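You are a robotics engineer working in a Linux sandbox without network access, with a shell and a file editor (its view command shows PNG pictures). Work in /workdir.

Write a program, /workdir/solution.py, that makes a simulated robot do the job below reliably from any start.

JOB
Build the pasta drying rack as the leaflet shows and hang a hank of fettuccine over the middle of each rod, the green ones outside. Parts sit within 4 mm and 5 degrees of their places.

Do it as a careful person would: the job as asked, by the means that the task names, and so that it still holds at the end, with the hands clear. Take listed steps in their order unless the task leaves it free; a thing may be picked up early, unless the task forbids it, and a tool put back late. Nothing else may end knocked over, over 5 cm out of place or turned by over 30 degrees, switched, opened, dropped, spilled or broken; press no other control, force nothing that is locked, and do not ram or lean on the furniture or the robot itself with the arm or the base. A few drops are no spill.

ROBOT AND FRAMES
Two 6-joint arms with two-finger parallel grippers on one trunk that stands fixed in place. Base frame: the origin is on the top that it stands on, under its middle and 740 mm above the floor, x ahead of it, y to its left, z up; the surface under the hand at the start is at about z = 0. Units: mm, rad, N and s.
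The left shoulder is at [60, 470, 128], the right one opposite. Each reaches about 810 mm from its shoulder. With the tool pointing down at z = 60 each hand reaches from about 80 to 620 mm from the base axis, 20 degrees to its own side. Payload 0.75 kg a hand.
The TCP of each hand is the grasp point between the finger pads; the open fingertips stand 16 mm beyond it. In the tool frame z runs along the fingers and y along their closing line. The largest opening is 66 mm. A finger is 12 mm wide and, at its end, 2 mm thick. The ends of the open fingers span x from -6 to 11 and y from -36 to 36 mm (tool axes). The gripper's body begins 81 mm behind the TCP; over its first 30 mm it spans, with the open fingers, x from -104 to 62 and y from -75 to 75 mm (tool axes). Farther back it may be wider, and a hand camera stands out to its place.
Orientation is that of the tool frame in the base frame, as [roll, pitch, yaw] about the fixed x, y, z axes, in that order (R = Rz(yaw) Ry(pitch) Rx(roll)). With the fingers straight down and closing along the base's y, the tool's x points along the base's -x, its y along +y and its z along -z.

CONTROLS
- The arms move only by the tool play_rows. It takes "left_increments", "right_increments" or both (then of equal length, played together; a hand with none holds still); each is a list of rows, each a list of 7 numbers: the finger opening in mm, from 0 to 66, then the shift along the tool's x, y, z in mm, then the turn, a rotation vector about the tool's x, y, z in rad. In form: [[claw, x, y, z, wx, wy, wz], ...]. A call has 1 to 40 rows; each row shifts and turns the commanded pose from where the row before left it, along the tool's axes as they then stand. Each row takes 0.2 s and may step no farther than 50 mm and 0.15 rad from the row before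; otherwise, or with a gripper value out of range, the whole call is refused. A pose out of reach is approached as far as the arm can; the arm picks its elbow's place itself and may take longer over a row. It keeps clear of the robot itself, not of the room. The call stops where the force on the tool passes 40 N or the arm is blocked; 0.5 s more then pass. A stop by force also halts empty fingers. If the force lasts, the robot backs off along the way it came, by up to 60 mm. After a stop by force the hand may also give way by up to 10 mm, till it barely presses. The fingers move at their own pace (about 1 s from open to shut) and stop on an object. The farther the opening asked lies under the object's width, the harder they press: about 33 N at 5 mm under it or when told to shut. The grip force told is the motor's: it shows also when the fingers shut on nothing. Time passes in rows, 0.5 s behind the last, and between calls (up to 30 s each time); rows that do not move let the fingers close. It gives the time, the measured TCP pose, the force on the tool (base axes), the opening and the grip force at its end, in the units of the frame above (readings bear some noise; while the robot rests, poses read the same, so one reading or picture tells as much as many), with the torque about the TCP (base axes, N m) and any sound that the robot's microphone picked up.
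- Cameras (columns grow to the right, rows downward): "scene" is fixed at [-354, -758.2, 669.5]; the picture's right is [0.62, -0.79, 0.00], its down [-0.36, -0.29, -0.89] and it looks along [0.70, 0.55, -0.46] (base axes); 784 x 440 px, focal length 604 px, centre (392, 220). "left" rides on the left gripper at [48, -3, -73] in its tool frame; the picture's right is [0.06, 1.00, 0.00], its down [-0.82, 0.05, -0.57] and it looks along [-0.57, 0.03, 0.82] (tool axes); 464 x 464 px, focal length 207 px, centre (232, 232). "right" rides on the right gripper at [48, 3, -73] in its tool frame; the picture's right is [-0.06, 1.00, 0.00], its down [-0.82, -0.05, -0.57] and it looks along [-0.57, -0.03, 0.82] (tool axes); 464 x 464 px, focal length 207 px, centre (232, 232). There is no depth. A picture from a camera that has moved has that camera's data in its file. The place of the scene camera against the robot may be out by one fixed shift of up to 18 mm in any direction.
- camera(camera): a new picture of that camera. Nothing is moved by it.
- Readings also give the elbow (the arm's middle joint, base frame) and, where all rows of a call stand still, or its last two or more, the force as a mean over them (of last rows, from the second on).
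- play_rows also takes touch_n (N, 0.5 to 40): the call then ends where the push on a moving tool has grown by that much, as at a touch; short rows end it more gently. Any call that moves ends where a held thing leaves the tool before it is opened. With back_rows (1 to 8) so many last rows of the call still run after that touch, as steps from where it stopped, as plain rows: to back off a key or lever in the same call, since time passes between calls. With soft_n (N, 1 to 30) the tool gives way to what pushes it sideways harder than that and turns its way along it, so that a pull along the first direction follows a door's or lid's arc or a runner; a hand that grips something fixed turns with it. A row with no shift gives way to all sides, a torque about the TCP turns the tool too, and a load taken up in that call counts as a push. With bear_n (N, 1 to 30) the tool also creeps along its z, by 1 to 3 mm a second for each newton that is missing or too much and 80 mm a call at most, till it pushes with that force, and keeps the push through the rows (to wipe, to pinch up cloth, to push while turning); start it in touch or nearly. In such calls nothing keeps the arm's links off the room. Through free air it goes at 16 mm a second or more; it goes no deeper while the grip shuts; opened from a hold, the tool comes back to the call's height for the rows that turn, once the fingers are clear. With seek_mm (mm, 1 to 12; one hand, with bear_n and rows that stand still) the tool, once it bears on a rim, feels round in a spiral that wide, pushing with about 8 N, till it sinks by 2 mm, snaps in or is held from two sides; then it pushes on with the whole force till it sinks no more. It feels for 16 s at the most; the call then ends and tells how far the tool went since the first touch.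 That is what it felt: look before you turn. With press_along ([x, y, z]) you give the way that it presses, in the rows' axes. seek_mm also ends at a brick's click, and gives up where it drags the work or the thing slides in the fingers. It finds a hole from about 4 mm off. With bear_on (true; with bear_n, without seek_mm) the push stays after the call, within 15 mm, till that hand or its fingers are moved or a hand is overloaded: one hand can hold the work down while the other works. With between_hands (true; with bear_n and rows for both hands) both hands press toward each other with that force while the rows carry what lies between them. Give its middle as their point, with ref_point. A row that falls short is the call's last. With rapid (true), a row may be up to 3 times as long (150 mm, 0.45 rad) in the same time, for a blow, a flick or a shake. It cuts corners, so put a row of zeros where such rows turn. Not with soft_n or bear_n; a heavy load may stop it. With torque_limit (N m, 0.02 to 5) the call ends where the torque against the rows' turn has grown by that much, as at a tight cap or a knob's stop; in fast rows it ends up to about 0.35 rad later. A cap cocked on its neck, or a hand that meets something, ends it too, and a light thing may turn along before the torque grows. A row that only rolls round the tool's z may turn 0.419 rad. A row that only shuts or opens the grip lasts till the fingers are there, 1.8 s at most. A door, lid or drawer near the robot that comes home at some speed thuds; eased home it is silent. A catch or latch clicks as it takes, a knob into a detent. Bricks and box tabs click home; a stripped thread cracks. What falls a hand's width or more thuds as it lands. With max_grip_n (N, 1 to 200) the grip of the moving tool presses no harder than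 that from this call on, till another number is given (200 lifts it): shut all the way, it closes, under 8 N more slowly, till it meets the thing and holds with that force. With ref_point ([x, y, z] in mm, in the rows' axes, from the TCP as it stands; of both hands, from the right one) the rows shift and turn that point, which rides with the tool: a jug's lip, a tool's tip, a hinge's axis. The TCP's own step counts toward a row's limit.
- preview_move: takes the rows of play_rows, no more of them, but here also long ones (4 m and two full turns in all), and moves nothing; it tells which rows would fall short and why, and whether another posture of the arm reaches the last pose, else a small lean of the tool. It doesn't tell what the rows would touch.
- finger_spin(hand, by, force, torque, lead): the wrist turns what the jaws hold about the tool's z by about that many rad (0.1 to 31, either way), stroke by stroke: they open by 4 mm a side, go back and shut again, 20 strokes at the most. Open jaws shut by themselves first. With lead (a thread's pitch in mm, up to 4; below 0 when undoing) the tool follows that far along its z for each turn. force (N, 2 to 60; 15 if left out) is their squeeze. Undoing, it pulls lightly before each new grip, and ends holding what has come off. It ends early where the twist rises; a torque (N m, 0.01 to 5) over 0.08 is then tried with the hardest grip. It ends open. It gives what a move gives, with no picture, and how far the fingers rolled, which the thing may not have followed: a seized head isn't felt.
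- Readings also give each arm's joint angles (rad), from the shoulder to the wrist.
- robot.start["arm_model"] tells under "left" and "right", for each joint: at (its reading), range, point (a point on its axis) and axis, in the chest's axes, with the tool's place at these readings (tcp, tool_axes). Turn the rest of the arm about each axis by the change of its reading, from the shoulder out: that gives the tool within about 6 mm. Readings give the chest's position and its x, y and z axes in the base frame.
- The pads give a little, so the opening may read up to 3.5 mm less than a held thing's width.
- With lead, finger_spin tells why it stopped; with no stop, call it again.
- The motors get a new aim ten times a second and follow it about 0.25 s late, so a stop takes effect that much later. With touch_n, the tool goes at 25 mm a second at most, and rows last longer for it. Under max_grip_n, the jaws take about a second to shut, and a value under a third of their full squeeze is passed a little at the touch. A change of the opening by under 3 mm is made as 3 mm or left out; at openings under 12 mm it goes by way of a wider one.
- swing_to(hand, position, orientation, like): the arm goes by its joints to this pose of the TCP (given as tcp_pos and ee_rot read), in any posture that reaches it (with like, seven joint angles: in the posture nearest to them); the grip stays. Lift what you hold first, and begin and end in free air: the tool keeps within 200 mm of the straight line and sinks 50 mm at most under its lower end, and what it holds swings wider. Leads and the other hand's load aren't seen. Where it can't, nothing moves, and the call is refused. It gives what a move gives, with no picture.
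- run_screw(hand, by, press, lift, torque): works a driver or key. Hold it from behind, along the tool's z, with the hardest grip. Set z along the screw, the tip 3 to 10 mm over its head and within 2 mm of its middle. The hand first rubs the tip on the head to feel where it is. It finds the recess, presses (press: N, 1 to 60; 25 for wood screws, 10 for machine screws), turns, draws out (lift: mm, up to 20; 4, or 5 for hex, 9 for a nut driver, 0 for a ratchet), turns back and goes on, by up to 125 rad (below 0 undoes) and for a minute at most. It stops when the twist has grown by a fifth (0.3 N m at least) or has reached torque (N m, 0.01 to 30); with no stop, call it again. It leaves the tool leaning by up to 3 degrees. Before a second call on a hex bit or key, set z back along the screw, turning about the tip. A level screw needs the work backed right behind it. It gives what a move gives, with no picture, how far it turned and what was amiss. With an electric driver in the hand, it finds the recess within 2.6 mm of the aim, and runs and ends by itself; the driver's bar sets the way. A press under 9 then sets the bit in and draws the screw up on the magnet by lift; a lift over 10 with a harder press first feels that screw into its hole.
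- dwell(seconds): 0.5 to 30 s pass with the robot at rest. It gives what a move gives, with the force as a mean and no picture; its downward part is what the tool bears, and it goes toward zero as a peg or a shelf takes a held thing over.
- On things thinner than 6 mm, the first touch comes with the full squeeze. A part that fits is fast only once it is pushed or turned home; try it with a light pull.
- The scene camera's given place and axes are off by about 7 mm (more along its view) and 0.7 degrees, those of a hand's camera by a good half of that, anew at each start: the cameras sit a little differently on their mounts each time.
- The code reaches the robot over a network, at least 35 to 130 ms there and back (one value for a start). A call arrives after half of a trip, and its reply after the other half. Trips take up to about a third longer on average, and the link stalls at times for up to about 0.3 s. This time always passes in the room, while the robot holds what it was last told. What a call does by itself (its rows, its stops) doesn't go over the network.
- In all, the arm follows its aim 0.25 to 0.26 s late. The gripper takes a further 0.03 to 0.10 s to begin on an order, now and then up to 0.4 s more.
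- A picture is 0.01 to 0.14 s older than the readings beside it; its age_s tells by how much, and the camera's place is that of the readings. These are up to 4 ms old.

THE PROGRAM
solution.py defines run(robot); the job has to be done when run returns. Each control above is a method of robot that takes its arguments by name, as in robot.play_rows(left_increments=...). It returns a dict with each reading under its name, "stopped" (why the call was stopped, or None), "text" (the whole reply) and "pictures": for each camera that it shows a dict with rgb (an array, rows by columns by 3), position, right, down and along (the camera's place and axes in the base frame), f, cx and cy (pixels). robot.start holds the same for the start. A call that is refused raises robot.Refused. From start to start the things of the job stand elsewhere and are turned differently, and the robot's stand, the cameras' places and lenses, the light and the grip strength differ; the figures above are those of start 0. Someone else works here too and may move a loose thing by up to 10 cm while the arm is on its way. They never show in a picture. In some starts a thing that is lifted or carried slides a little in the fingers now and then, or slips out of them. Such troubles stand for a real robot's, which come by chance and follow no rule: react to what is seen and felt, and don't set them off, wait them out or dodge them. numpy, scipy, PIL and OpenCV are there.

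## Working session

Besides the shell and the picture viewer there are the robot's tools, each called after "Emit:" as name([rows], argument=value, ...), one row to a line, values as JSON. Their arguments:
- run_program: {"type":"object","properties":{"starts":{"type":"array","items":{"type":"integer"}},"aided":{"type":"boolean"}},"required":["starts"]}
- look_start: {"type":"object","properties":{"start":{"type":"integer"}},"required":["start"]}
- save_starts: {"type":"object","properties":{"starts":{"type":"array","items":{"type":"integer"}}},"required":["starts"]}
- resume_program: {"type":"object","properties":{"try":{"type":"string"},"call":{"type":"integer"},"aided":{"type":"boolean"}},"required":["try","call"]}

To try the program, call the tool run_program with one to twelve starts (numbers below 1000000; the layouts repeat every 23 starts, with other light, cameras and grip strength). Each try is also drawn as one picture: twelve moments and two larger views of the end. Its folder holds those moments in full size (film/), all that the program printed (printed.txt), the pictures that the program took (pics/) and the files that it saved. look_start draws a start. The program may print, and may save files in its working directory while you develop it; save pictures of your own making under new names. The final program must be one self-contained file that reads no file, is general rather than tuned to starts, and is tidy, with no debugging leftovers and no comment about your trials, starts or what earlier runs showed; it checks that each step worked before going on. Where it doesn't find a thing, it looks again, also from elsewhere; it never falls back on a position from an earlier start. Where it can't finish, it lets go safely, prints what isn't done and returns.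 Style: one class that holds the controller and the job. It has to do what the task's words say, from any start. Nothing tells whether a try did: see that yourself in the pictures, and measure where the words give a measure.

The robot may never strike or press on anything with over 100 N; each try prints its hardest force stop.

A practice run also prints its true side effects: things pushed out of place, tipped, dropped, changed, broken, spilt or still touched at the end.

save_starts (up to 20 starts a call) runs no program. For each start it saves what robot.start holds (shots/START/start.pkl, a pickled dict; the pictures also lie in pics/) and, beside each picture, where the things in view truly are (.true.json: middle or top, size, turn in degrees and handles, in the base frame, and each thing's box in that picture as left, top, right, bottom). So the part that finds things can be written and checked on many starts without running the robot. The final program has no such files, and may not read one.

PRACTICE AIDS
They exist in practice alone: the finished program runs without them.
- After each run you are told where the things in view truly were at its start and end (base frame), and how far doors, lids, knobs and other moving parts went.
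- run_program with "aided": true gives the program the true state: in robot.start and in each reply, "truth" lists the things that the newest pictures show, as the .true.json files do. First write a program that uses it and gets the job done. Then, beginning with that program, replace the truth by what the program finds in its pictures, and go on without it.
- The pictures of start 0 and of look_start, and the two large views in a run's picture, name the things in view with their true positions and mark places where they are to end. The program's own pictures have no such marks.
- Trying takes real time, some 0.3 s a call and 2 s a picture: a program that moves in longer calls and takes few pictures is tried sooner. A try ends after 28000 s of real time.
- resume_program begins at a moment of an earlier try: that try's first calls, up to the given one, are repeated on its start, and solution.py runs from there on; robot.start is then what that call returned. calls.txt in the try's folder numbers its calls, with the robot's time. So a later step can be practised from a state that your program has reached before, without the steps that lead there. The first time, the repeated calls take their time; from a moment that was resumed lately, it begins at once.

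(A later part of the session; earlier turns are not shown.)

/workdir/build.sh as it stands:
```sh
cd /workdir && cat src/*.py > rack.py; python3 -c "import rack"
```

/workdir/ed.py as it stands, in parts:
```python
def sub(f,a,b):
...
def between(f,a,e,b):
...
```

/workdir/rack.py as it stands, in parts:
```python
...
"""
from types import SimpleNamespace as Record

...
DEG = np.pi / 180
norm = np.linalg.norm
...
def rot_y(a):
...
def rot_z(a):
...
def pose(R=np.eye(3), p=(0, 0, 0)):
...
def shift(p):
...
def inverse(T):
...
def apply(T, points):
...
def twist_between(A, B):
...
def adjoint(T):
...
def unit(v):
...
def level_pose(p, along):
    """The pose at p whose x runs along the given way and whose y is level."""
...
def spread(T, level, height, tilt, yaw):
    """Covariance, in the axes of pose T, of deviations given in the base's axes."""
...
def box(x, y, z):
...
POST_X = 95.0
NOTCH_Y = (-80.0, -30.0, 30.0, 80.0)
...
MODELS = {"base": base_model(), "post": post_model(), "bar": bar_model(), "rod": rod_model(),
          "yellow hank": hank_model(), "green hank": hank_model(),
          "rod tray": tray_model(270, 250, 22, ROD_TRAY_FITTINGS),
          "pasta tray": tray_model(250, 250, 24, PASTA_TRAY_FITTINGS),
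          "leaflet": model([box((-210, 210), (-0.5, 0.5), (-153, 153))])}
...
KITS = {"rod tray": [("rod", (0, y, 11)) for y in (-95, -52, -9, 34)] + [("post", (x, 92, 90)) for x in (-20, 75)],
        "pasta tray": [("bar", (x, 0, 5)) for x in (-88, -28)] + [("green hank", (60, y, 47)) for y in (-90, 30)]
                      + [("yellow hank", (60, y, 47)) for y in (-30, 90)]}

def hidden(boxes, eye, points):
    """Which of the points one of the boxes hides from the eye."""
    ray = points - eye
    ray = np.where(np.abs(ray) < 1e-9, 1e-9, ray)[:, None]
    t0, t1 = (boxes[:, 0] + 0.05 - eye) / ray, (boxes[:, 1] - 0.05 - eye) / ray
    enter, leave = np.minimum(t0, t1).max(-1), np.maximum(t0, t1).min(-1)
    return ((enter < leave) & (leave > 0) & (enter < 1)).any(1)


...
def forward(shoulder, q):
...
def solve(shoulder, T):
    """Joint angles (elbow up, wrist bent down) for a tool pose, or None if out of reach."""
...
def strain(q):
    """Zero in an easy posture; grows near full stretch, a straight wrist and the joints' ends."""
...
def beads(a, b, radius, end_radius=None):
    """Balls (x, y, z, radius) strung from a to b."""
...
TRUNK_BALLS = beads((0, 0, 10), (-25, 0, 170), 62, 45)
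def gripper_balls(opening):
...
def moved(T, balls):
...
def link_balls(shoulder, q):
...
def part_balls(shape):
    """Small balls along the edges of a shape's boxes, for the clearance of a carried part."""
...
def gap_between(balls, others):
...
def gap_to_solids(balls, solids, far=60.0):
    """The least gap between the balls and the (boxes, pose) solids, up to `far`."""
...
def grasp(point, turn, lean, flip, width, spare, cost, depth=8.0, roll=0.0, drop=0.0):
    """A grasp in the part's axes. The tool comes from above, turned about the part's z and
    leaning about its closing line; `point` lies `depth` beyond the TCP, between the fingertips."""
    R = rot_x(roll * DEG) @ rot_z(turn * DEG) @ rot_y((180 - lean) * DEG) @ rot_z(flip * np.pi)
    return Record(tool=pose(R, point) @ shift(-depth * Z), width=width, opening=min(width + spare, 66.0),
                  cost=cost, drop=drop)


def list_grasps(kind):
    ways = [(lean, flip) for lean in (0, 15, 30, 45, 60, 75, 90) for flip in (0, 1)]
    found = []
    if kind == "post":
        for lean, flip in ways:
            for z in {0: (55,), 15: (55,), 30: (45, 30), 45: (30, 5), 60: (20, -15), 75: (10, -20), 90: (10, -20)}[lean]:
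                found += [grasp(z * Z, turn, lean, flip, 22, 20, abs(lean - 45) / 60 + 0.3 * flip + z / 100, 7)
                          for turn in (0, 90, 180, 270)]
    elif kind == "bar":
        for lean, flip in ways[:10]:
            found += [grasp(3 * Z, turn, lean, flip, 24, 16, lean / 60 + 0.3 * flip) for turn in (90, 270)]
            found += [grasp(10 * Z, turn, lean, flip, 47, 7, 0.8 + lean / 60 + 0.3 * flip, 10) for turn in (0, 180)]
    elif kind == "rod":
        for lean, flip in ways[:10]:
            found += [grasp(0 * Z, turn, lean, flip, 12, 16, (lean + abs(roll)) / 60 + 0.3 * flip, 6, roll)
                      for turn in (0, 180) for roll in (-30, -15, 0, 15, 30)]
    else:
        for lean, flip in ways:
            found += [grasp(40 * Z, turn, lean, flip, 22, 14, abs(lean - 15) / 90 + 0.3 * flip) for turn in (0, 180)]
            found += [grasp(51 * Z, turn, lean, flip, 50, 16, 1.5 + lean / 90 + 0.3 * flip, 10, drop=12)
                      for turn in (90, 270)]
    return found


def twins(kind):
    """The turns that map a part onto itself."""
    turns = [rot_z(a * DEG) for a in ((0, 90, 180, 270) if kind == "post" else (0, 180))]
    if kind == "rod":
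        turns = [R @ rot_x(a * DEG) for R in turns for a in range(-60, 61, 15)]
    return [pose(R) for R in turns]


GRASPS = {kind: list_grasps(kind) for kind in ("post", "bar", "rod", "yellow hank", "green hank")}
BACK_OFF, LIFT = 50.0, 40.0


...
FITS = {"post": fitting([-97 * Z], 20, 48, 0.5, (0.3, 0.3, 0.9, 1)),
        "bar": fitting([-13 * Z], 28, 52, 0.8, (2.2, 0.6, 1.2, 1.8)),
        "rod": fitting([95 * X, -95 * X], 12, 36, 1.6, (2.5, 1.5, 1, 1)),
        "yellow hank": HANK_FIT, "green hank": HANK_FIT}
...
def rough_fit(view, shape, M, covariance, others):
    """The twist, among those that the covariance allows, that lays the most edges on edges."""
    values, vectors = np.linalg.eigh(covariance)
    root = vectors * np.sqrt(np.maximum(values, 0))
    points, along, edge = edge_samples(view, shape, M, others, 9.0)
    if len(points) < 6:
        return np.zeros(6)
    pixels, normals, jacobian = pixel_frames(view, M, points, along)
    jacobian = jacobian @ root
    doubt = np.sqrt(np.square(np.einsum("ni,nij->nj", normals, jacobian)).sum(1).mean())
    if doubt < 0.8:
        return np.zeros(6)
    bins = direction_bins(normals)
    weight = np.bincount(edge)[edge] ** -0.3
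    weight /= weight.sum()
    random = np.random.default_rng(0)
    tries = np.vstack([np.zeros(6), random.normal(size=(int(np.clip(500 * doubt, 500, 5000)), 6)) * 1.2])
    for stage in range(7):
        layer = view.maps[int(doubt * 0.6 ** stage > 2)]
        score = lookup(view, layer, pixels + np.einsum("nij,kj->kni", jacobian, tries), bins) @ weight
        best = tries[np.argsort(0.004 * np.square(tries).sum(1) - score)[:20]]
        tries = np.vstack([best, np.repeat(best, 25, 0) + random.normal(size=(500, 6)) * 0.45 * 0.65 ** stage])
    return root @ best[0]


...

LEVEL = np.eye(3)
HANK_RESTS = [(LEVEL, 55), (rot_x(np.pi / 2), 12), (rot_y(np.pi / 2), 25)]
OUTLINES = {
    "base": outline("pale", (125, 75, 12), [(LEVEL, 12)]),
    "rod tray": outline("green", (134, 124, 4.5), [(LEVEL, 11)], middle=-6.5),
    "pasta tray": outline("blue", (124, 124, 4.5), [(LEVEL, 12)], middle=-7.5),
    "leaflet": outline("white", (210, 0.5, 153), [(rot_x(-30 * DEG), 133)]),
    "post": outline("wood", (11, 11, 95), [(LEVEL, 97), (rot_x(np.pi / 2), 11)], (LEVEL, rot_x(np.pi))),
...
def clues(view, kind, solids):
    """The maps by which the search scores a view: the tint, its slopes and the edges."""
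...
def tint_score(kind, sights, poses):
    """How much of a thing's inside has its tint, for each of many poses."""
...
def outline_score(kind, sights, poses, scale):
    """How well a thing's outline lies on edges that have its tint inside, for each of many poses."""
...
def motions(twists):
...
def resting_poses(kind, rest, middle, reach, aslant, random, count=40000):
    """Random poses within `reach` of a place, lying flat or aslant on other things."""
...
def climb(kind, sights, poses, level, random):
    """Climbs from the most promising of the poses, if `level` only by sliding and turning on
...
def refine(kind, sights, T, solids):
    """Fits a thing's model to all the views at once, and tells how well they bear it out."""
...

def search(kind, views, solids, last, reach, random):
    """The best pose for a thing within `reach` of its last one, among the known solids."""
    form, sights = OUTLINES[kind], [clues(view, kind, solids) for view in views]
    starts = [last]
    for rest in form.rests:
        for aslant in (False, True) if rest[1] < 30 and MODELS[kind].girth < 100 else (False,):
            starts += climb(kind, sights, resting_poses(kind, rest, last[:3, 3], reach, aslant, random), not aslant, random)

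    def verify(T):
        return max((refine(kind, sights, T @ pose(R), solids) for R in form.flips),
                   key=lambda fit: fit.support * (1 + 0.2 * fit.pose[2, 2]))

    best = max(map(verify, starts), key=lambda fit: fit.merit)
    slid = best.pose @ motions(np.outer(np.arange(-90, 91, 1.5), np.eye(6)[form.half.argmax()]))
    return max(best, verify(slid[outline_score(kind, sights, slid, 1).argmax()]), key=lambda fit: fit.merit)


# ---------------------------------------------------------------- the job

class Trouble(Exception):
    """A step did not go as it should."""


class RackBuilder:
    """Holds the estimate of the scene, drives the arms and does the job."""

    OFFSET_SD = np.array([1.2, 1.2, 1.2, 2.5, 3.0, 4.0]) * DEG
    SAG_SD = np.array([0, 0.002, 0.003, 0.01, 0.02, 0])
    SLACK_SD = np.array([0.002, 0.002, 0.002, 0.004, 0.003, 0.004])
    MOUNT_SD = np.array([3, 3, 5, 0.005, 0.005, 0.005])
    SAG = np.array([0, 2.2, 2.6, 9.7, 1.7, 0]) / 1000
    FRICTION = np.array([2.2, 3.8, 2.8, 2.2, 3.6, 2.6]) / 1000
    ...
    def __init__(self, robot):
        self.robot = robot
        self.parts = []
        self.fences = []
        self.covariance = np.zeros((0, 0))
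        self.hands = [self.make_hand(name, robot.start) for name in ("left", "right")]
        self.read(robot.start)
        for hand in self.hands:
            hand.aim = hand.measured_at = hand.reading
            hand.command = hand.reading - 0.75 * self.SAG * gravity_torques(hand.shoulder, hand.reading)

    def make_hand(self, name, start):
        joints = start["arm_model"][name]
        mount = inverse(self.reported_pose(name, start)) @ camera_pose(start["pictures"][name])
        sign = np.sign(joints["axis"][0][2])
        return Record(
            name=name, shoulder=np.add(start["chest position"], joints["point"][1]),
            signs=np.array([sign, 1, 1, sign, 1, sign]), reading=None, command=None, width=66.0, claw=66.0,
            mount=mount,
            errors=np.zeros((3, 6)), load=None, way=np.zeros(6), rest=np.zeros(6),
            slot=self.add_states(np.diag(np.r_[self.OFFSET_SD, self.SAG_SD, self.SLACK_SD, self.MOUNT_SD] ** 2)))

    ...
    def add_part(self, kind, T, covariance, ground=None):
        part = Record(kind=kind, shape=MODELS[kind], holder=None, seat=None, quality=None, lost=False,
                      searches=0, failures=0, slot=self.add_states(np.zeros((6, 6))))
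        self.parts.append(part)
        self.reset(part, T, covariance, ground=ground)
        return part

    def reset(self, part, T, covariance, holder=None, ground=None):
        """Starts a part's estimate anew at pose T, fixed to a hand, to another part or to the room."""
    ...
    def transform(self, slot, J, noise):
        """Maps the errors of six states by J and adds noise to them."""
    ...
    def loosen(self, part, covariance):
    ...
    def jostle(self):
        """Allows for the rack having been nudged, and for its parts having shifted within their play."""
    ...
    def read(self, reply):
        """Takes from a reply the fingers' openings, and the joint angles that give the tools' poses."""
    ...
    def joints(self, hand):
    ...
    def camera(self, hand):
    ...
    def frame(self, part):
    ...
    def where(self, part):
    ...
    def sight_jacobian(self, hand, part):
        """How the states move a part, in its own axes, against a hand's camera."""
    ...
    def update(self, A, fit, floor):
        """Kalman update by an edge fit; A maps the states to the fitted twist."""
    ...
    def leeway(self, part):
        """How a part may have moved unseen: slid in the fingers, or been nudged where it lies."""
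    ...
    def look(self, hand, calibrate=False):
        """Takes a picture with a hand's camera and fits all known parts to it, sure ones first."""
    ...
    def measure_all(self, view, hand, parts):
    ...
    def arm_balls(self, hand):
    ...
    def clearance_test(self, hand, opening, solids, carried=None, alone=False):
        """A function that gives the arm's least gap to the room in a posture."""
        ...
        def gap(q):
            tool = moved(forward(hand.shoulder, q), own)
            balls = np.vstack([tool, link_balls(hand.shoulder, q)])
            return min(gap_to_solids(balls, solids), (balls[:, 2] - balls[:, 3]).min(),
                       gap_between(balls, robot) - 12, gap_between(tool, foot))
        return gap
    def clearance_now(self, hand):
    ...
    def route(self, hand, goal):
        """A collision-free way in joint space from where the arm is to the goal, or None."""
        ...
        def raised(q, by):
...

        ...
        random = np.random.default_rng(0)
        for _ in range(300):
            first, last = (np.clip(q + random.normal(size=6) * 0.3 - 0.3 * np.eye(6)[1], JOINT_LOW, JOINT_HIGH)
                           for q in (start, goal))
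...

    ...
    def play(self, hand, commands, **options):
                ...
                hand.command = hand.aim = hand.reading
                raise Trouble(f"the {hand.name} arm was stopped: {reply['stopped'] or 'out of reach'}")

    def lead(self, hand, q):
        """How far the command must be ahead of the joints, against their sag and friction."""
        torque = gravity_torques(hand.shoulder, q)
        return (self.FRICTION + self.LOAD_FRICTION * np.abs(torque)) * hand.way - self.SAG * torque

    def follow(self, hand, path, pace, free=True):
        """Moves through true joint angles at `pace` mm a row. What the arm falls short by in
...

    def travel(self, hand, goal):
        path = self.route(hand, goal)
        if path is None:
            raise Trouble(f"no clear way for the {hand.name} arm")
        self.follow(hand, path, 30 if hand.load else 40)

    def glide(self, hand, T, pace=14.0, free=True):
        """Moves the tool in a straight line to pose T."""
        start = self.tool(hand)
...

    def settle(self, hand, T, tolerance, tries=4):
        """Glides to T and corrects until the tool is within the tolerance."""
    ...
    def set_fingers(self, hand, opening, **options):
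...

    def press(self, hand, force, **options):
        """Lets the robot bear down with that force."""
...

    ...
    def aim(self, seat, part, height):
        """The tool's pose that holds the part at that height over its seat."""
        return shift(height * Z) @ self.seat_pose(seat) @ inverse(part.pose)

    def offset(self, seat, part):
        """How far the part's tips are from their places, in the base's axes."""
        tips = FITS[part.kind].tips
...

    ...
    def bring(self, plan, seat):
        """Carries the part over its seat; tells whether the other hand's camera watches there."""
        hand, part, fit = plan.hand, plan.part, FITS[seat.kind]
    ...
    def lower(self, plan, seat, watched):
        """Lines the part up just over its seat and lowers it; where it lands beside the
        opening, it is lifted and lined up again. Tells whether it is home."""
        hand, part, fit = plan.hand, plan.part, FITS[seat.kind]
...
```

```bash
cd /workdir && df -h /workdir | tail -1 && cat > e2.py <<'E'
from ed import *
sub('d','        self.fences = []\n','''        self.fences = []
        self.floor = 0.0
        self.base = self.target = None
        self.steps = []
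        self.random = np.random.default_rng(0)
''')
sub('d','''            mount=mount,
            errors=np.zeros((3, 6)), load=None, way=np.zeros(6), rest=np.zeros(6),''','''            mount=mount, errors=np.zeros((3, 6)), load=None, grip=None, way=np.zeros(6), rest=np.zeros(6),''')
sub('d','''            return min(gap_to_solids(balls, solids), (balls[:, 2] - balls[:, 3]).min(),
                       gap_between(balls, robot) - 12, gap_between(tool, foot))''','''            return min(gap_to_solids(balls, solids), (tool[:, 2] - tool[:, 3]).min() - self.floor,
                       gap_between(balls, robot) - 12, gap_between(tool, foot))''')
sub('d','''        random = np.random.default_rng(0)
        for _ in range(300):
            first, last = (np.clip(q + random.normal(size=6)''','''        for _ in range(300):
            first, last = (np.clip(q + self.random.normal(size=6)''')
sub('d','''                raise Trouble(f"the {hand.name} arm was stopped: {reply['stopped'] or 'out of reach'}")
''','''                raise Trouble(f"the {hand.name} arm was stopped: {reply['stopped'] or 'out of reach'}")
            if hand.load and not hand.claw and not self.grips(hand):
                raise Trouble(f"the {hand.load.kind} has left the {hand.name} hand")

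    @staticmethod
    def grips(hand):
        return -5 < hand.width - hand.grip.width < 4
''')
between('d','    def travel(self','    def glide(','''    def travel(self, hand, goal):
        """Moves to a posture by a clear way; tells whether there is one."""
        path = self.route(hand, goal)
        if path:
            self.follow(hand, path, 30 if hand.load else 40)
        return bool(path)

''')
between('d','    def press(self',None,'''    def withdraw(self, hand, height):
        """Takes a hand out of the work as far as the way is clear: an empty one backwards,
        and then straight up to that height."""
        gap, T, path = self.clearance_now(hand), self.tool(hand), []
        least = min(gap(self.joints(hand)), 4) - 2
        for step, count in ((-10 * T[:3, 2], 0 if hand.load or least >= 2 else 4), (10 * Z, 30)):
            for _ in range(count):
                q = solve(hand.shoulder, shift(step) @ T)
                if q is None or gap(q) < least or T[2, 3] > height:
                    break
                T = shift(step) @ T
                path.append(q)
        if path:
            self.follow(hand, path, 16)

    # ------------------------------------------------------------ the two arms

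    @staticmethod
    def swept_balls(hand, postures, opening=66.0):
        return np.vstack([np.vstack([link_balls(hand.shoulder, q), moved(forward(hand.shoulder, q), gripper_balls(opening))])
                          for q in postures])

    def park(self, hand):
        q = np.array([-0.25 * np.sign(hand.shoulder[1]), -0.55, 1.75, 0, 1.5, 0])
        if norm(self.joints(hand) - q) > 0.15 and not self.travel(hand, q):
            raise Trouble(f"the {hand.name} arm cannot get out of the way")

    def make_way(self, hand, postures):
        """Parks the other arm if it stands near any of this arm's coming postures."""
        if gap_between(self.swept_balls(hand, postures), self.arm_balls(self.other(hand))) < 25:
            self.park(self.other(hand))

    def go(self, hand, q):
        """Travels to a posture, with the other arm parked first if it bars the way."""
        self.make_way(hand, [q])
        if not self.travel(hand, q):
            self.park(self.other(hand))
            if not self.travel(hand, q):
                raise Trouble(f"there is no clear way for the {hand.name} arm")
''')
between('b','GRASPS = {','BACK_OFF, LIFT','')
sub('b','BACK_OFF, LIFT = 50.0, 40.0\n','''def is_clear(kind, grip):
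    """Whether the open hand can reach that grasp without touching the part itself."""
    return all(gap_to_solids(moved(grip.tool @ shift(-back * Z), gripper_balls(grip.opening)),
                             [(MODELS[kind].boxes, np.eye(4))]) > 1 for back in (0, 20))


GRASPS = {kind: [grip for grip in list_grasps(kind) if is_clear(kind, grip)]
          for kind in ("post", "bar", "rod", "yellow hank", "green hank")}
BACK_OFF, LIFT = 50.0, 40.0
''')
sub('b','''            found += [grasp(0 * Z, turn, lean, flip, 12, 16, (lean + abs(roll)) / 60 + 0.3 * flip, 6, roll)
                      for turn in (0, 180) for roll in (-30, -15, 0, 15, 30)]''','''            found += [grasp(0 * Z, turn, lean, flip, 12, 16, (lean + abs(roll)) / 60 + 0.3 * flip, 6, roll)
                      for turn in (0, 180) for roll in (-30, -15, 0, 15, 30)]
            found += [grasp(0 * Z, turn, lean, flip, 12, 12, 2.5 + lean / 60 + 0.3 * flip, 11) for turn in (0, 180)]''')
sub('b','''                          for turn in (0, 90, 180, 270)]
''','''                          for turn in (0, 90, 180, 270)]
            found += [grasp(10 * Z, turn, lean, flip, 22, 14, 2.5 + 0.3 * flip, 11) for turn in (0, 90, 180, 270) if lean > 30]
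''')
between('src/c_xsearch.py','def search(',None,'''def search(kind, views, solids, last, reach, random):
    """The best pose for a thing within `reach` of its last one, which has the benefit of the doubt."""
    form, sights = OUTLINES[kind], [clues(view, kind, solids) for view in views]

    def verify(T):
        return max((refine(kind, sights, T @ pose(R), solids) for R in form.flips),
                   key=lambda fit: fit.support * (1 + 0.2 * fit.pose[2, 2]))

    stay, starts = verify(last), []
    for rest in form.rests if reach else ():
        for aslant in (False, True) if rest[1] < 30 and kind in FITS else (False,):
            starts += climb(kind, sights, resting_poses(kind, rest, last[:3, 3], reach, aslant, random), not aslant, random)
    best = max([stay, *map(verify, starts)], key=lambda fit: fit.merit + 0.1 * (fit is stay))
    slid = best.pose @ motions(np.outer(np.arange(-90, 91, 1.5), np.eye(6)[form.half.argmax()]))
    best = max(best, verify(slid[outline_score(kind, sights, slid, 1).argmax()]), key=lambda fit: fit.merit + 0.02 * (fit is best))
    best.sure = best.merit + 0.1 * (best is stay) > SURE
    return best


def search_tray(kind, view, near, random):
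    """The best pose for a tray in one view from a camera whose own pose is but roughly known,
    turned so that its parts fit best."""
    sights = [clues(view, kind, [])]
    part_sights = {name: [clues(view, name, [])] for name, _ in KITS[kind]}
    starts = climb(kind, sights, resting_poses(kind, OUTLINES[kind].rests[0], near, 220, True, random), False, random)
    fits = [refine(kind, sights, T @ pose(rot_z(turn * np.pi / 2)), []) for T in starts[:2] for turn in range(4)]
    for fit in fits:
        fit.kind = kind
        fit.kit = np.mean([tint_score(name, part_sights[name], (fit.pose @ shift(at))[None]) for name, at in KITS[kind]])
    return max(fits, key=lambda fit: fit.merit + fit.kit)
''')
sub('src/c_xsearch.py','LEVEL = np.eye(3)\n','SURE = 0.97\nLEVEL = np.eye(3)\n')
E
python3 e2.py; rm src/e_plan.py src/f_job.py
cat > src/e_find.py <<'E'

    # ------------------------------------------------------------ finding things

    def overlook(self, hand, point, reach, views):
        """Looks down on a point from about that far, from a side unlike those of the earlier
        views, and adds the new view to them."""
        options = []
        for azimuth in np.arange(0, 360, 15) * DEG:
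            for lean in (-8, 5, 18, 30):
                for far in (1, 1.2):
                    T = pose(rot_z(azimuth) @ rot_y((180 - lean) * DEG), point) @ shift((0.3 * X - 0.9 * Z) * reach * far)
                    q = solve(hand.shoulder, T)
                    if q is not None:
                        side = unit((T @ hand.mount)[:3, 3] - point)
                        alike = sum(np.exp(-(norm(side - unit(view.camera[:3, 3] - point)) / 0.45) ** 2) for view in views)
                        options.append((strain(q) + abs(lean - 5) / 40 + 2 * far + 2 * alike + 0.2 * self.random.random(), q))
        self.park(self.other(hand))
        hand.claw = 66.0
        gap = self.clearance_now(hand)
        clear = (q for _, q in sorted(options, key=lambda option: option[0]) if gap(q) > 22)
        if not any(self.travel(hand, q) for q in islice(clear, 4)):
            raise Trouble(f"the {hand.name} camera cannot get a view")
        views.append(self.look(hand, calibrate=True))

    def sight(self, hand, part, T, view):
        """Takes in that the hand's last view shows a part at what the estimate takes for pose T."""
        information = np.diag(np.repeat([4, DEG], 3) ** -2.0)
        fit = Record(information=information, evidence=information @ twist_between(self.where(part), T))
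        self.update(self.sight_jacobian(hand, part), fit, np.zeros((6, 6)))
        part.lost = False
        self.measure_all(view, hand, [part])

    def add_level_part(self, kind, T):
        """Adds a thing that stands on the table, somewhere about pose T."""
        turn, height = OUTLINES[kind].rests[0]
        T = level_pose([*T[:2, 3], height], T[:3, 0] * [1, 1, 0]) @ pose(turn)
        return self.add_part(kind, T, spread(T, 60, 0.4, 0.1, 15))

    def ground_at(self, T):
        """The base or tray that a part at pose T lies on, if any."""
        for part in self.parts:
            if part.kind in ("base", *KITS) and not part.lost:
                if (np.abs(apply(inverse(part.pose), T[:3, 3])[:2]) < OUTLINES[part.kind].half[:2]).all():
                    return part
        return None

    def recognise(self, part, views, reach):
        """Searches the views for a part, and starts its estimate anew where it is found."""
        last = self.where(part)
        part.lost = True
        known = [(other.shape.boxes, self.where(other)) for other in self.parts if not other.lost and other.ground is not part]
        found = search(part.kind, views, known, last, reach, self.random)
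        if not found.sure:
            return False
        T = min((found.pose @ twin for twin in twins(part.kind)), key=lambda U: norm(twist_between(last, U)[3:]))
        part.lost, part.doubts = False, 0
        if part.kind not in FITS:
            T = level_pose([*T[:2, 3], last[2, 3]], T[:3, 0] * [1, 1, 0]) @ pose(OUTLINES[part.kind].rests[0][0])
            self.reset(part, T, spread(T, 5, 0.4, 0.1, 2))
        elif part.seat and norm(T[:3, 3] - self.seat_pose(part.seat)[:3, 3]) < 8:
            self.loosen(part, self.leeway(part))
        elif norm(T[:3, 3] - last[:3, 3]) > 3 or norm(twist_between(last, T)[3:]) > 3 * DEG:
            T = level_pose(T[:3, 3], T[:3, 0]) if part.kind == "rod" else T
            self.reset(part, T, spread(T, 3, 3, 3, 3), ground=self.ground_at(T))
        return True

    def find(self, part):
        """Looks for a lost part round its last place from several sides, farther each time,
        and checks what it finds from nearer by."""
        place = self.where(part)[:3, 3]
        hands = sorted((hand for hand in self.hands if not hand.load), key=lambda hand: norm(hand.shoulder - place))
        hand, views = hands[-(part.searches == 2)], []
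        part.searches += 1
        height = 2 * max(height for _, height in OUTLINES[part.kind].rests) if part.kind in FITS else 200
        for either in self.hands:
            self.withdraw(either, height + 50)
        self.floor = height
        for _ in range(3):
            self.overlook(hand, place * [1, 1, part.seat is not None], 310, views)
        if self.recognise(part, views, 60 + 70 * part.searches) and part.kind in FITS:
            for _ in range(2):
                self.overlook(hand, self.where(part)[:3, 3], 200, views)
            self.recognise(part, views[-3:], 15)
        self.floor = 0.0
        if part.lost:
            raise Trouble(f"a {part.kind} is not to be seen")
        self.measure_all(views[-1], hand, [part])
        part.searches = 0

    def survey_tray(self, hand):
        """Finds the tray on a hand's side, and which of its parts lie in their places."""
        place, views = np.array([330, 0.6 * hand.shoulder[1], 0]), []
        kinds = [kind for kind in KITS if all(part.kind != kind for part in self.parts)]
        for _ in range(5):
            self.overlook(hand, place, 330, views)
            found = max((search_tray(kind, views[-1], place, self.random) for kind in kinds), key=lambda fit: fit.merit)
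            if found.merit > SURE:
                break
        else:
            raise Trouble(f"no tray is to be seen on the {hand.name}")
        tray, views = self.add_level_part(found.kind, found.pose), views[-1:]
        self.sight(hand, tray, found.pose, views[0])
        kit = [self.add_part(kind, tray.pose @ shift(at), spread(tray.pose, 1.5, 0.5, 0.7, 1), tray) for kind, at in KITS[tray.kind]]
        self.measure_all(views[0], hand, kit)
        for _ in range(3):
            self.overlook(hand, tray.pose[:3, 3], 310, views)
        for part in kit:
            self.recognise(part, views[1:], 0)
        return tray, views[1:]

    def survey_base(self, hand, place):
        """Finds the base with one hand's camera; the second hand thereby learns the first one's frame."""
        views = []
        if self.base:
            self.base.lost = True
        for count in range(1, 8):
            self.overlook(hand, place, 310, views)
            if count >= 3:
                known = [(part.shape.boxes, self.where(part)) for part in self.parts if not part.lost]
                found = search("base", views[-3:], known, self.base.pose if self.base else shift(place), 200, self.random)
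                if found.merit > SURE:
                    self.base = self.base or self.add_level_part("base", found.pose)
                    T = max((found.pose @ twin for twin in twins("base")), key=lambda U: U[:3, 0] @ self.base.pose[:3, 0])
                    return self.sight(hand, self.base, T, views[-1])
        raise Trouble("the base is not to be seen")

    def survey(self):
        """Finds the trays with their parts, the leaflet and the base. Till then the hands stay high."""
        self.floor, self.fences = 200.0, [fence((520, 900), (-900, 900), 330)]
        for hand in self.hands:
            self.look(hand, calibrate=True)
        fences, places = [fence((700, 900), (-900, 900), 900)], []
        for hand in self.hands:
            tray, views = self.survey_tray(hand)
            places.append(tray.pose[:3, 3])
            fences.append(fence((150, 900), tray.pose[1, 3] + np.sign(hand.shoulder[1]) * np.array([240, 900]), 100))
            if tray.kind == "pasta tray":
                leaflet = self.add_level_part("leaflet", pose(rot_z(-np.pi / 2), places[-1] + 250 * X))
                if not self.recognise(leaflet, views, 200):
                    leaflet.searches = np.inf
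                    fences += self.fences
        for hand in self.hands[::-1]:
            self.survey_base(hand, self.base.pose[:3, 3] if self.base else np.mean(places, axis=0))
        self.floor, self.fences = 0.0, fences
E
cat > src/f_plan.py <<'E'

    # ------------------------------------------------------------ planning

    def lay_out_seats(self):
        """The leaflet's steps, each a list of seats: the places of its parts on the base."""
        def seat(kind, at, *supports):
            return Record(kind=kind, home=shift(at), supports=supports, part=None, redone=0)

        ground = Record(part=self.base)
        posts = [seat("post", (x, 0, 89), ground) for x in (-POST_X, POST_X)]
        bars = [seat("bar", (post.home[0, 3], 0, 170.5), post) for post in posts]
        rods = [seat("rod", (0, y, 177), *bars) for y in NOTCH_Y]
        self.steps = [posts, bars, rods] + [[seat(kind, (0, rod.home[1, 3], 131), rod) for rod in pair]
                                            for kind, pair in (("yellow hank", rods[1:3]), ("green hank", rods[::3]))]

    def seat_pose(self, seat):
        """Where the part of a seat belongs, given where the parts under it are."""
        home = self.base.pose @ seat.home
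        if seat.kind == "post" or any(support.part is None for support in seat.supports):
            return home
        under = [self.where(support.part) for support in seat.supports]
        if seat.kind == "bar":
            return pose(home[:3, :3], apply(under[0], 81.5 * Z))
        if seat.kind == "rod":
            a, b = (apply(T, np.array([0, seat.home[1, 3], 6.7])) for T in under)
            T = level_pose((a + b) / 2, b - a)
        else:
            T = level_pose(under[0][:3, 3], under[0][:3, 0]) @ shift(-46 * Z)
        return T @ shift(X * apply(inverse(T), home[:3, 3])[0] / 2)

    def choices(self, kind):
        return [(hand, grip) for hand in self.hands for grip in GRASPS[kind]]

    @staticmethod
    def stance(hand, grip, T, rise, solids, **more):
        """A way to hold a part at pose T: the postures there, backed off and raised. None if out of reach."""
        tool, postures = T @ grip.tool, []
        for U in (tool, tool @ shift(-BACK_OFF * Z), shift(rise * Z) @ tool):
            postures.append(solve(hand.shoulder, U))
            if postures[-1] is None or np.abs(postures[-1] - postures[0]).max() > 0.9:
                return None
        return Record(hand=hand, grip=grip, pose=T, postures=postures, solids=solids, crowding=None,
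                      cost=grip.cost / 2 + 2 * max(map(strain, postures)), **more)

    def crowding(self, stance):
        """A cost for how near a stance comes to other things."""
        if stance.crowding is None:
            there, back, up = stance.postures
            opened, shut = (self.clearance_test(stance.hand, width, stance.solids, alone=True)
                            for width in (stance.grip.opening, stance.grip.width))
            gap = opened(there)
            if gap > stance.grip.least:
                gap = min(gap, opened(0.6 * there + 0.4 * back), opened(back) - 3, shut((there + up) / 2), shut(up) - 3)
            stance.crowding = 4 * max(1 - gap / 12, 0) ** 2 if gap > stance.grip.least else np.inf
        return stance.crowding

    def picks(self, parts):
        found = []
        for part in parts:
            T, solids = self.where(part), self.solids(but=[part])
            for hand, grip in self.choices(part.kind):
                stance = self.stance(hand, grip, T, part.lift, solids, part=part)
                if stance:
                    stance.cost += part.failures + 3 * sum(hand is h and grip is g for h, g in part.bad_grips)
                    found.append(stance)
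        return found

    def places(self, choices, seat, solids):
        goal, rise = self.seat_pose(seat), FITS[seat.kind].rise
        return [stance for twin in twins(seat.kind) for hand, grip in choices
                if (stance := self.stance(hand, grip, shift(grip.drop * Z) @ goal @ twin, rise - grip.drop, solids,
                                          seat=seat, twin=twin))]

    def cheapest(self, picks, places):
        """The cheapest pair of a pick and a place that have the same hand and grip, or None."""
        by_choice, best = {}, None
        for place in places:
            by_choice.setdefault((place.hand.name, id(place.grip)), []).append(place)
        pairs = [Record(pick=pick, place=place, cost=pick.cost + place.cost + 0.3 * (1 - place.pose[2, :3] @ pick.pose[2, :3]))
                 for pick in picks for place in by_choice.get((pick.hand.name, id(pick.grip)), ())]
        for pair in sorted(pairs, key=lambda pair: pair.cost):
            if best and pair.cost >= best.cost:
                break
            for end in (pair.pick, pair.place):
                pair.cost += self.crowding(end) if np.isfinite(pair.cost) else 0
            if pair.cost < (best.cost if best else np.inf):
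                best = pair
        return best

    def free_spots(self, kind, solids):
        """Random poses in which a part would rest clear of all else, on the table, the base or a tray."""
        balls = part_balls(MODELS[kind])
        for _ in range(2500):
            rests = OUTLINES[kind].rests
            turn, height = rests[self.random.integers(len(rests))]
            T = pose(rot_z(self.random.uniform(0, 2 * np.pi)) @ turn, [*self.random.uniform((130, -520), (500, 420)), height])
            ground = self.ground_at(T)
            T[2, 3] += (24 if ground is self.base else 4) if ground else 0
            there = moved(shift(7 * Z) @ T, balls)
            if gap_to_solids(there, solids) > 5 and gap_between(there, TRUNK_BALLS) > 30:
                if not ground or (np.abs(apply(inverse(ground.pose), there[:, :3])[:, :2]) < OUTLINES[ground.kind].half[:2]).all():
                    yield T

    def detour(self, picks, seat, solids):
        """The first leg of a way to a seat on which the part is set down and taken anew, or None."""
        def usable(stances):
            return list(islice((s for s in sorted(stances, key=lambda s: s.cost) if np.isfinite(self.crowding(s))), 30))

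        def choices_of(stances):
            return list({(s.hand.name, id(s.grip)): (s.hand, s.grip) for s in stances}.values())

        def stances_at(T, rise, others):
            return [s for hand, grip in choices_of(others) if (s := self.stance(hand, grip, T, rise, solids, seat=None))]

        picks, places = usable(picks), usable(self.places(self.choices(seat.kind), seat, solids))
        others = [other for step in self.steps for other in step
                  if other.kind == seat.kind and other.part is None and other is not seat]
        stops = chain_of(((self.seat_pose(other), other) for other in others),
                         ((T, None) for T in self.free_spots(seat.kind, solids)))
        found = []
        for T, other in stops if picks and places else ():
            first = self.cheapest(picks, self.places(choices_of(picks), other, solids) if other else stances_at(T, LIFT, picks))
            second = first and self.cheapest(stances_at(T, FITS[seat.kind].rise if other else LIFT, places), places)
            if second:
                first.cost += second.cost + 2 * (other is None and T[2, 3] > 50)
                found.append(first)
                if len(found) == 12:
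                    break
        return min(found, key=lambda pair: pair.cost, default=None)

    def candidates(self, kind):
        """The loose parts of a kind, and the solids that stay; a part that lies on the rack goes first."""
        loose = [part for part in self.parts if part.kind == kind and not (part.seat or part.lost)]
        loose = [part for part in loose if part.ground is self.base][:1] or loose
        if not loose:
            raise Trouble(f"there is no {kind} left to take")
        return loose, self.solids(but=loose if len(loose) == 1 else ())

    def choose_seat(self, seats):
        """Of a step's open seats, the one that would get hardest to fill after the others."""
        kind = seats[0].kind
        parts, solids = self.candidates(kind)
        picks = self.picks(parts)

        def urgency(seat):
            others = [(MODELS[kind].boxes, self.seat_pose(other)) for other in seats if other is not seat]
            now, later = (self.cheapest(picks, self.places(self.choices(kind), seat, solids + more)) for more in ([], others))
            return (later.cost if later else 50) - (now.cost if now else -50)

        return max(seats, key=urgency) if len(seats) > 1 else seats[0]

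    def viewpoint(self, hand, targets, busy, beside):
        """A posture from which the hand's camera sees the target points, clear of the `busy`
        balls, and if it can at right angles to the direction `beside`."""
        middle, options, solids = np.mean(targets, axis=0), [], self.solids()
        for azimuth in np.arange(0, 360, 20) * DEG:
            aligned = abs(unit(beside[:2]) @ [np.cos(azimuth), np.sin(azimuth)])
            for lean, roll, reach in product((30, 45, 60, 75), range(4), (90, 130, 190, 270)):
                R = rot_z(azimuth) @ rot_y((180 - lean) * DEG) @ rot_z(roll * np.pi / 2)
                T = pose(R, middle) @ shift((-0.1 * reach, 0, -reach))
                q = solve(hand.shoulder, T)
                if q is not None:
                    cost = strain(q) + reach / 90 + abs(lean - 55) / 60 + 0.6 * aligned ** 2
                    options.append((cost + 0.15 * norm(q - hand.reading), q, T))
        gap = self.clearance_test(hand, 66, solids, alone=True)
        for _, q, T in sorted(options, key=lambda option: option[0])[:400]:
            eye = (T @ hand.mount)[:3, 3]
            sight = np.vstack([beads(eye, target + 0.15 * (eye - target), 3) for target in targets])
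            if (gap_between(self.swept_balls(hand, [q]), busy) > 30 and gap_between(sight, busy) > 3 and gap(q) > 25
                    and gap_to_solids(sight, solids) > 0):
                return q
        return None
E
cat > src/g_job.py <<'E'

    # ------------------------------------------------------------ picking up

    @staticmethod
    def confirm(part, least):
        """Makes sure that the last picture showed a part where it was expected."""
        if part.quality is not None and part.quality < least - 0.08 * part.failures:
            part.lost = True
            part.failures += 1
            raise Trouble(f"the {part.kind} is not where it was")

    def pick(self, stance):
        hand, part, grip, lift = stance.hand, stance.part, stance.grip, stance.part.lift
        part.bad_grips.append((hand, grip))
        self.make_way(hand, stance.postures)
        hand.claw, hand.grip = grip.opening, grip
        self.go(hand, stance.postures[1])
        self.look(hand)
        self.confirm(part, 0.5)
        self.glide(hand, self.where(part) @ grip.tool @ shift(-22 * Z))
        self.look(hand)
        self.confirm(part, 0.5)
        self.settle(hand, self.where(part) @ grip.tool, 1.5)
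        self.set_fingers(hand, 0.0, max_grip_n=FITS[part.kind].grip)
        if not self.grips(hand):
            part.lost = True
            raise Trouble(f"the fingers have missed the {part.kind}")
        T = self.where(part)
        self.reset(part, T, spread(T, 1.2, 0.8, 2, 2), hand)
        self.glide(hand, shift(lift * Z) @ self.tool(hand), 12)
        part.bad_grips.pop()
        self.look(hand)

    def fetch(self, seat):
        """Picks up a part for a seat, in a grip that suits the seat or else a stop on the way."""
        parts, solids = self.candidates(seat.kind)
        picks = self.picks(parts)
        plan = self.cheapest(picks, self.places(self.choices(seat.kind), seat, solids)) or self.detour(picks, seat, solids)
        if plan is None:
            for part in parts:
                part.lost = True
            raise Trouble(f"no grip takes a {seat.kind} to its place")
        self.pick(plan.pick)

    # ------------------------------------------------------------ putting in place

    def aim(self, seat, part, height):
        """The tool's pose that holds the part at that height over its seat."""
        return shift(height * Z) @ self.seat_pose(seat) @ inverse(part.pose)

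    def offset(self, seat, part):
        """How far the part's tips are from their places, in the base's axes."""
        tips = FITS[part.kind].tips
        return apply(self.where(part), tips) - apply(self.seat_pose(seat), tips)

    def look_both(self, hand, watched):
        self.look(hand)
        if watched:
            self.look(self.other(hand))

    def bring(self, place):
        """Carries the part over its seat; tells whether the other hand's camera watches there."""
        hand, other, seat, fit = place.hand, self.other(place.hand), place.seat, FITS[place.seat.kind]
        self.make_way(hand, place.postures)
        self.go(hand, place.postures[2])
        self.look(hand)
        for support in seat.supports:
            self.confirm(support.part, 0.6)
        if fit.play > 1:
            return False
        mouth = apply(self.seat_pose(seat), fit.tips) + fit.depth * Z
        q = self.viewpoint(other, np.vstack([mouth + 4 * Z, mouth + 30 * Z]),
                           self.swept_balls(hand, place.postures, place.grip.opening), self.camera(hand)[:3, 3] - mouth[0])
        other.claw = 66.0
        if q is None or not self.travel(other, q):
            return False
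        self.look(other)
        return True

    def lower(self, place, watched):
        """Lines the part up just over its seat and lowers it; where it lands beside the
        opening, it is lifted and lined up again."""
        hand, part, seat, fit = place.hand, place.hand.load, place.seat, FITS[place.seat.kind]
        for attempt in range(8):
            aside = shift(self.random.normal(size=3) * [1, 1, 0] * fit.play * (attempt > 3))
            self.glide(hand, self.aim(seat, part, fit.depth + 12))
            self.look_both(hand, watched)
            for support in seat.supports:
                self.confirm(support.part, 0.5)
            for height in (6, 4, 3, 2.5, 2):
                self.glide(hand, aside @ self.aim(seat, part, fit.depth + height))
                if norm((self.offset(seat, part) - aside[:3, 3])[:, :2], axis=1).max() < fit.play and height < 5:
                    break
            self.glide(hand, aside @ self.aim(seat, part, fit.depth - 7), 6, free=False)
            entered = self.offset(seat, part)[:, 2].max() < fit.depth - 4
            if entered:
                end = place.grip.drop or -2.5
                for height in np.linspace(fit.depth, end, int(fit.depth / 30) + 3)[1:]:
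                    self.glide(hand, self.aim(seat, part, height), 8 if height == end else 14, free=False)
            self.jostle()
            self.look_both(hand, watched)
            if entered and self.offset(seat, part)[:, 2].max() < place.grip.drop + 3:
                return
        raise Trouble(f"the {part.kind} does not go into its place")

    def release(self, hand, T, ground):
        """Opens the hand, takes the part to rest at pose T, and backs off."""
        part = hand.load
        self.set_fingers(hand, hand.grip.opening)
        self.reset(part, T, spread(T, 2, 2, 1.5, 2), ground=ground)
        self.glide(hand, self.tool(hand) @ shift(-BACK_OFF * Z))

    def insert(self, place):
        hand, part, seat = place.hand, place.hand.load, place.seat
        part.pose = part.pose @ inverse(place.twin)
        self.transform(part.slot, adjoint(place.twin), 0)
        watched = self.bring(place)
        self.lower(place, watched)
        self.release(hand, self.seat_pose(seat), self.base)
        part.lift = FITS[part.kind].rise
        if seat is self.target:
            part.seat, seat.part = seat, part
        self.jostle()
        self.look_both(hand, watched)
        self.confirm(part, 0.5)

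    def set_down(self, place):
        hand, part = place.hand, place.hand.load
        self.make_way(hand, place.postures)
        self.go(hand, place.postures[2])
        self.look(hand)
        for height in (12, 4, -2):
            self.glide(hand, shift(height * Z) @ place.pose @ inverse(part.pose), 10, free=height > 0)
        self.release(hand, place.pose, self.ground_at(place.pose))
        self.look(hand)

    def as_held(self, hand):
        """The stance in which a hand really holds its load."""
        grip = Record(**{**vars(hand.grip), "tool": inverse(hand.load.pose), "least": -1.5})
        return Record(hand=hand, grip=grip, pose=self.where(hand.load), cost=0, crowding=0)

    def deliver(self, hand, seat):
        """Takes a hand's load to its seat, or to a stop if the grip does not suit the seat."""
        held, solids = self.as_held(hand), self.solids(but=[hand.load])
        plan = self.cheapest([held], self.places([(hand, held.grip)], seat, solids)) or self.detour([held], seat, solids)
        if plan is None:
            self.put_aside(hand)
        elif plan.place.seat:
            self.insert(plan.place)
        else:
            self.set_down(plan.place)

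    def put_aside(self, hand):
        """Sets a hand's load down on any free spot."""
        held, solids = self.as_held(hand), self.solids(but=[hand.load])
        stances = (self.stance(hand, held.grip, T, LIFT, solids) for T in self.free_spots(hand.load.kind, solids))
        plan = self.cheapest([held], list(islice(filter(None, stances), 40)))
        if plan is None:
            raise Trouble(f"there is no place to set the {hand.load.kind} down")
        self.set_down(plan.place)

    # ------------------------------------------------------------ checking and going on

    def sits_well(self, seat):
        error = twist_between(self.seat_pose(seat), self.where(seat.part))
        return norm(error[:3]) < 3 and norm(error[4 if seat.kind == "rod" else 3:]) < 4 * DEG

    def inspect(self, hand, seats):
        """Looks at seated parts from two sides; one that sits badly is to be placed anew."""
        views = []
        for _ in range(2):
            self.overlook(hand, np.mean([self.seat_pose(seat)[:3, 3] for seat in seats], axis=0), 210, views)
        for seat in seats:
            if seat.part and not self.sits_well(seat) and seat.redone < 2:
                seat.redone += 1
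                seat.part.seat = seat.part = None

    def open_seats(self):
        """The seats that are left in the first step that isn't done."""
        return next(filter(None, ([seat for seat in step if seat.part is None] for step in self.steps)), [])

    def advance(self):
        """Does the next thing that the job needs; tells whether it is complete."""
        loaded = next((hand for hand in self.hands if hand.load), None)
        for part in self.parts:
            part.lost = part.lost or (part.doubts > 2 and not part.holder and part.kind != "leaflet")
        lost = [part for part in self.parts if part.lost and part.searches < 4 and (not loaded or part is self.base or part.seat)]
        seats = self.open_seats()
        if lost:
            self.find(max(lost, key=lambda part: part.shape.girth))
        elif loaded and not any(seat is self.target for seat in seats):
            self.put_aside(loaded)
        elif loaded:
            self.deliver(loaded, self.target)
            if self.target.part and not self.sits_well(self.target):
                self.inspect(loaded, [self.target])
        elif seats:
            if not any(seat is self.target for seat in seats):
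                self.target = self.choose_seat(seats)
            self.fetch(self.target)
        else:
            self.inspect(min(self.hands, key=lambda hand: norm(hand.shoulder - self.base.pose[:3, 3])),
                         self.steps[-2] + self.steps[-1])
            return not self.open_seats()
        return False

    def recover(self):
        """After trouble: finds out what the hands still hold, and takes them out of the work."""
        self.floor = 0.0
        for hand in self.hands:
            part = hand.load
            if part:
                self.read(self.robot.dwell(seconds=1.0))
                if not self.grips(hand):
                    self.reset(part, self.where(part), self.leeway(part))
                    part.lost = True
            if not hand.load and not hand.claw:
                self.set_fingers(hand, hand.grip.opening)
            self.withdraw(hand, self.tool(hand)[2, 3] + 40)
        self.jostle()

    def attempt(self, action, *arguments):
        """Runs a step and gives its result, or prints why it failed and gives None."""
        try:
            return action(*arguments) or False
        except (Trouble, self.robot.Refused) as trouble:
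            print(f"Trouble: {trouble}")
            return None

    def work(self):
        """Works through the steps for as long as there is headway."""
        self.lay_out_seats()
        most, idle = 0, 0
        while idle < 30:
            complete = self.attempt(self.advance)
            if complete:
                return
            if complete is None:
                self.attempt(self.recover)
            filled = sum(seat.part is not None for step in self.steps for seat in step)
            most, idle = max(most, filled), 0 if filled > most else idle + 1

    def run(self):
        if self.attempt(self.survey) is not None:
            self.work()
        for hand in self.hands:
            if hand.load:
                self.attempt(self.put_aside, hand)
        for hand in self.hands:
            self.attempt(self.park, hand)
        left = [f"a {seat.kind} is {'not quite in its place' if seat.part else 'not placed'}"
                for step in self.steps for seat in step if not (seat.part and self.sits_well(seat))]
        if not self.steps:
            print("Not done: the parts were not found, and nothing has been built.")
        else:
            print("Not done: " + "; ".join(left) + "." if left else "The rack is built and the pasta hangs on it.")
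E
python3 - <<'E'
from ed import *
sub('a','from types import','from itertools import islice, product\nfrom types import')
sub('f','''        stops = chain_of(((self.seat_pose(other), other) for other in others),
                         ((T, None) for T in self.free_spots(seat.kind, solids)))
''','''        stops = [(self.seat_pose(other), other) for other in others] + [(T, None) for T in self.free_spots(seat.kind, solids)]
''')
sub('b','cost=cost, drop=drop)','cost=cost, drop=drop, least=1.0)')
sub('d','searches=0, failures=0, slot','searches=0, failures=0, bad_grips=[], slot')
sub('a','''def hidden(''','''def fence(x, y, height):
    """A solid that keeps the arms out of a part of the room."""
    return np.array([box(x, y, (-100, height))]), np.eye(4)


def hidden(''')
sub('b','''    turns = [rot_z(a * DEG) for a in ((0, 90, 180, 270) if kind == "post" else (0, 180))]''','''    turns = [rot_z(a * DEG) for a in range(0, 360, {"post": 90, "pasta tray": 90, "leaflet": 360}.get(kind, 180))]''')
E
sh build.sh; python3 -c "
import time;t=time.time()
from rack import *
print(time.time()-t,{k:(len(v),len(list_grasps(k))) for k,v in GRASPS.items()})"
```

```text
/dev/vda        252G  2.0G   80G   3% /
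0.28249025344848633 {'post': (128, 128), 'bar': (30, 40), 'rod': (98, 120), 'yellow hank': (56, 56), 'green hank': (56, 56)}
```

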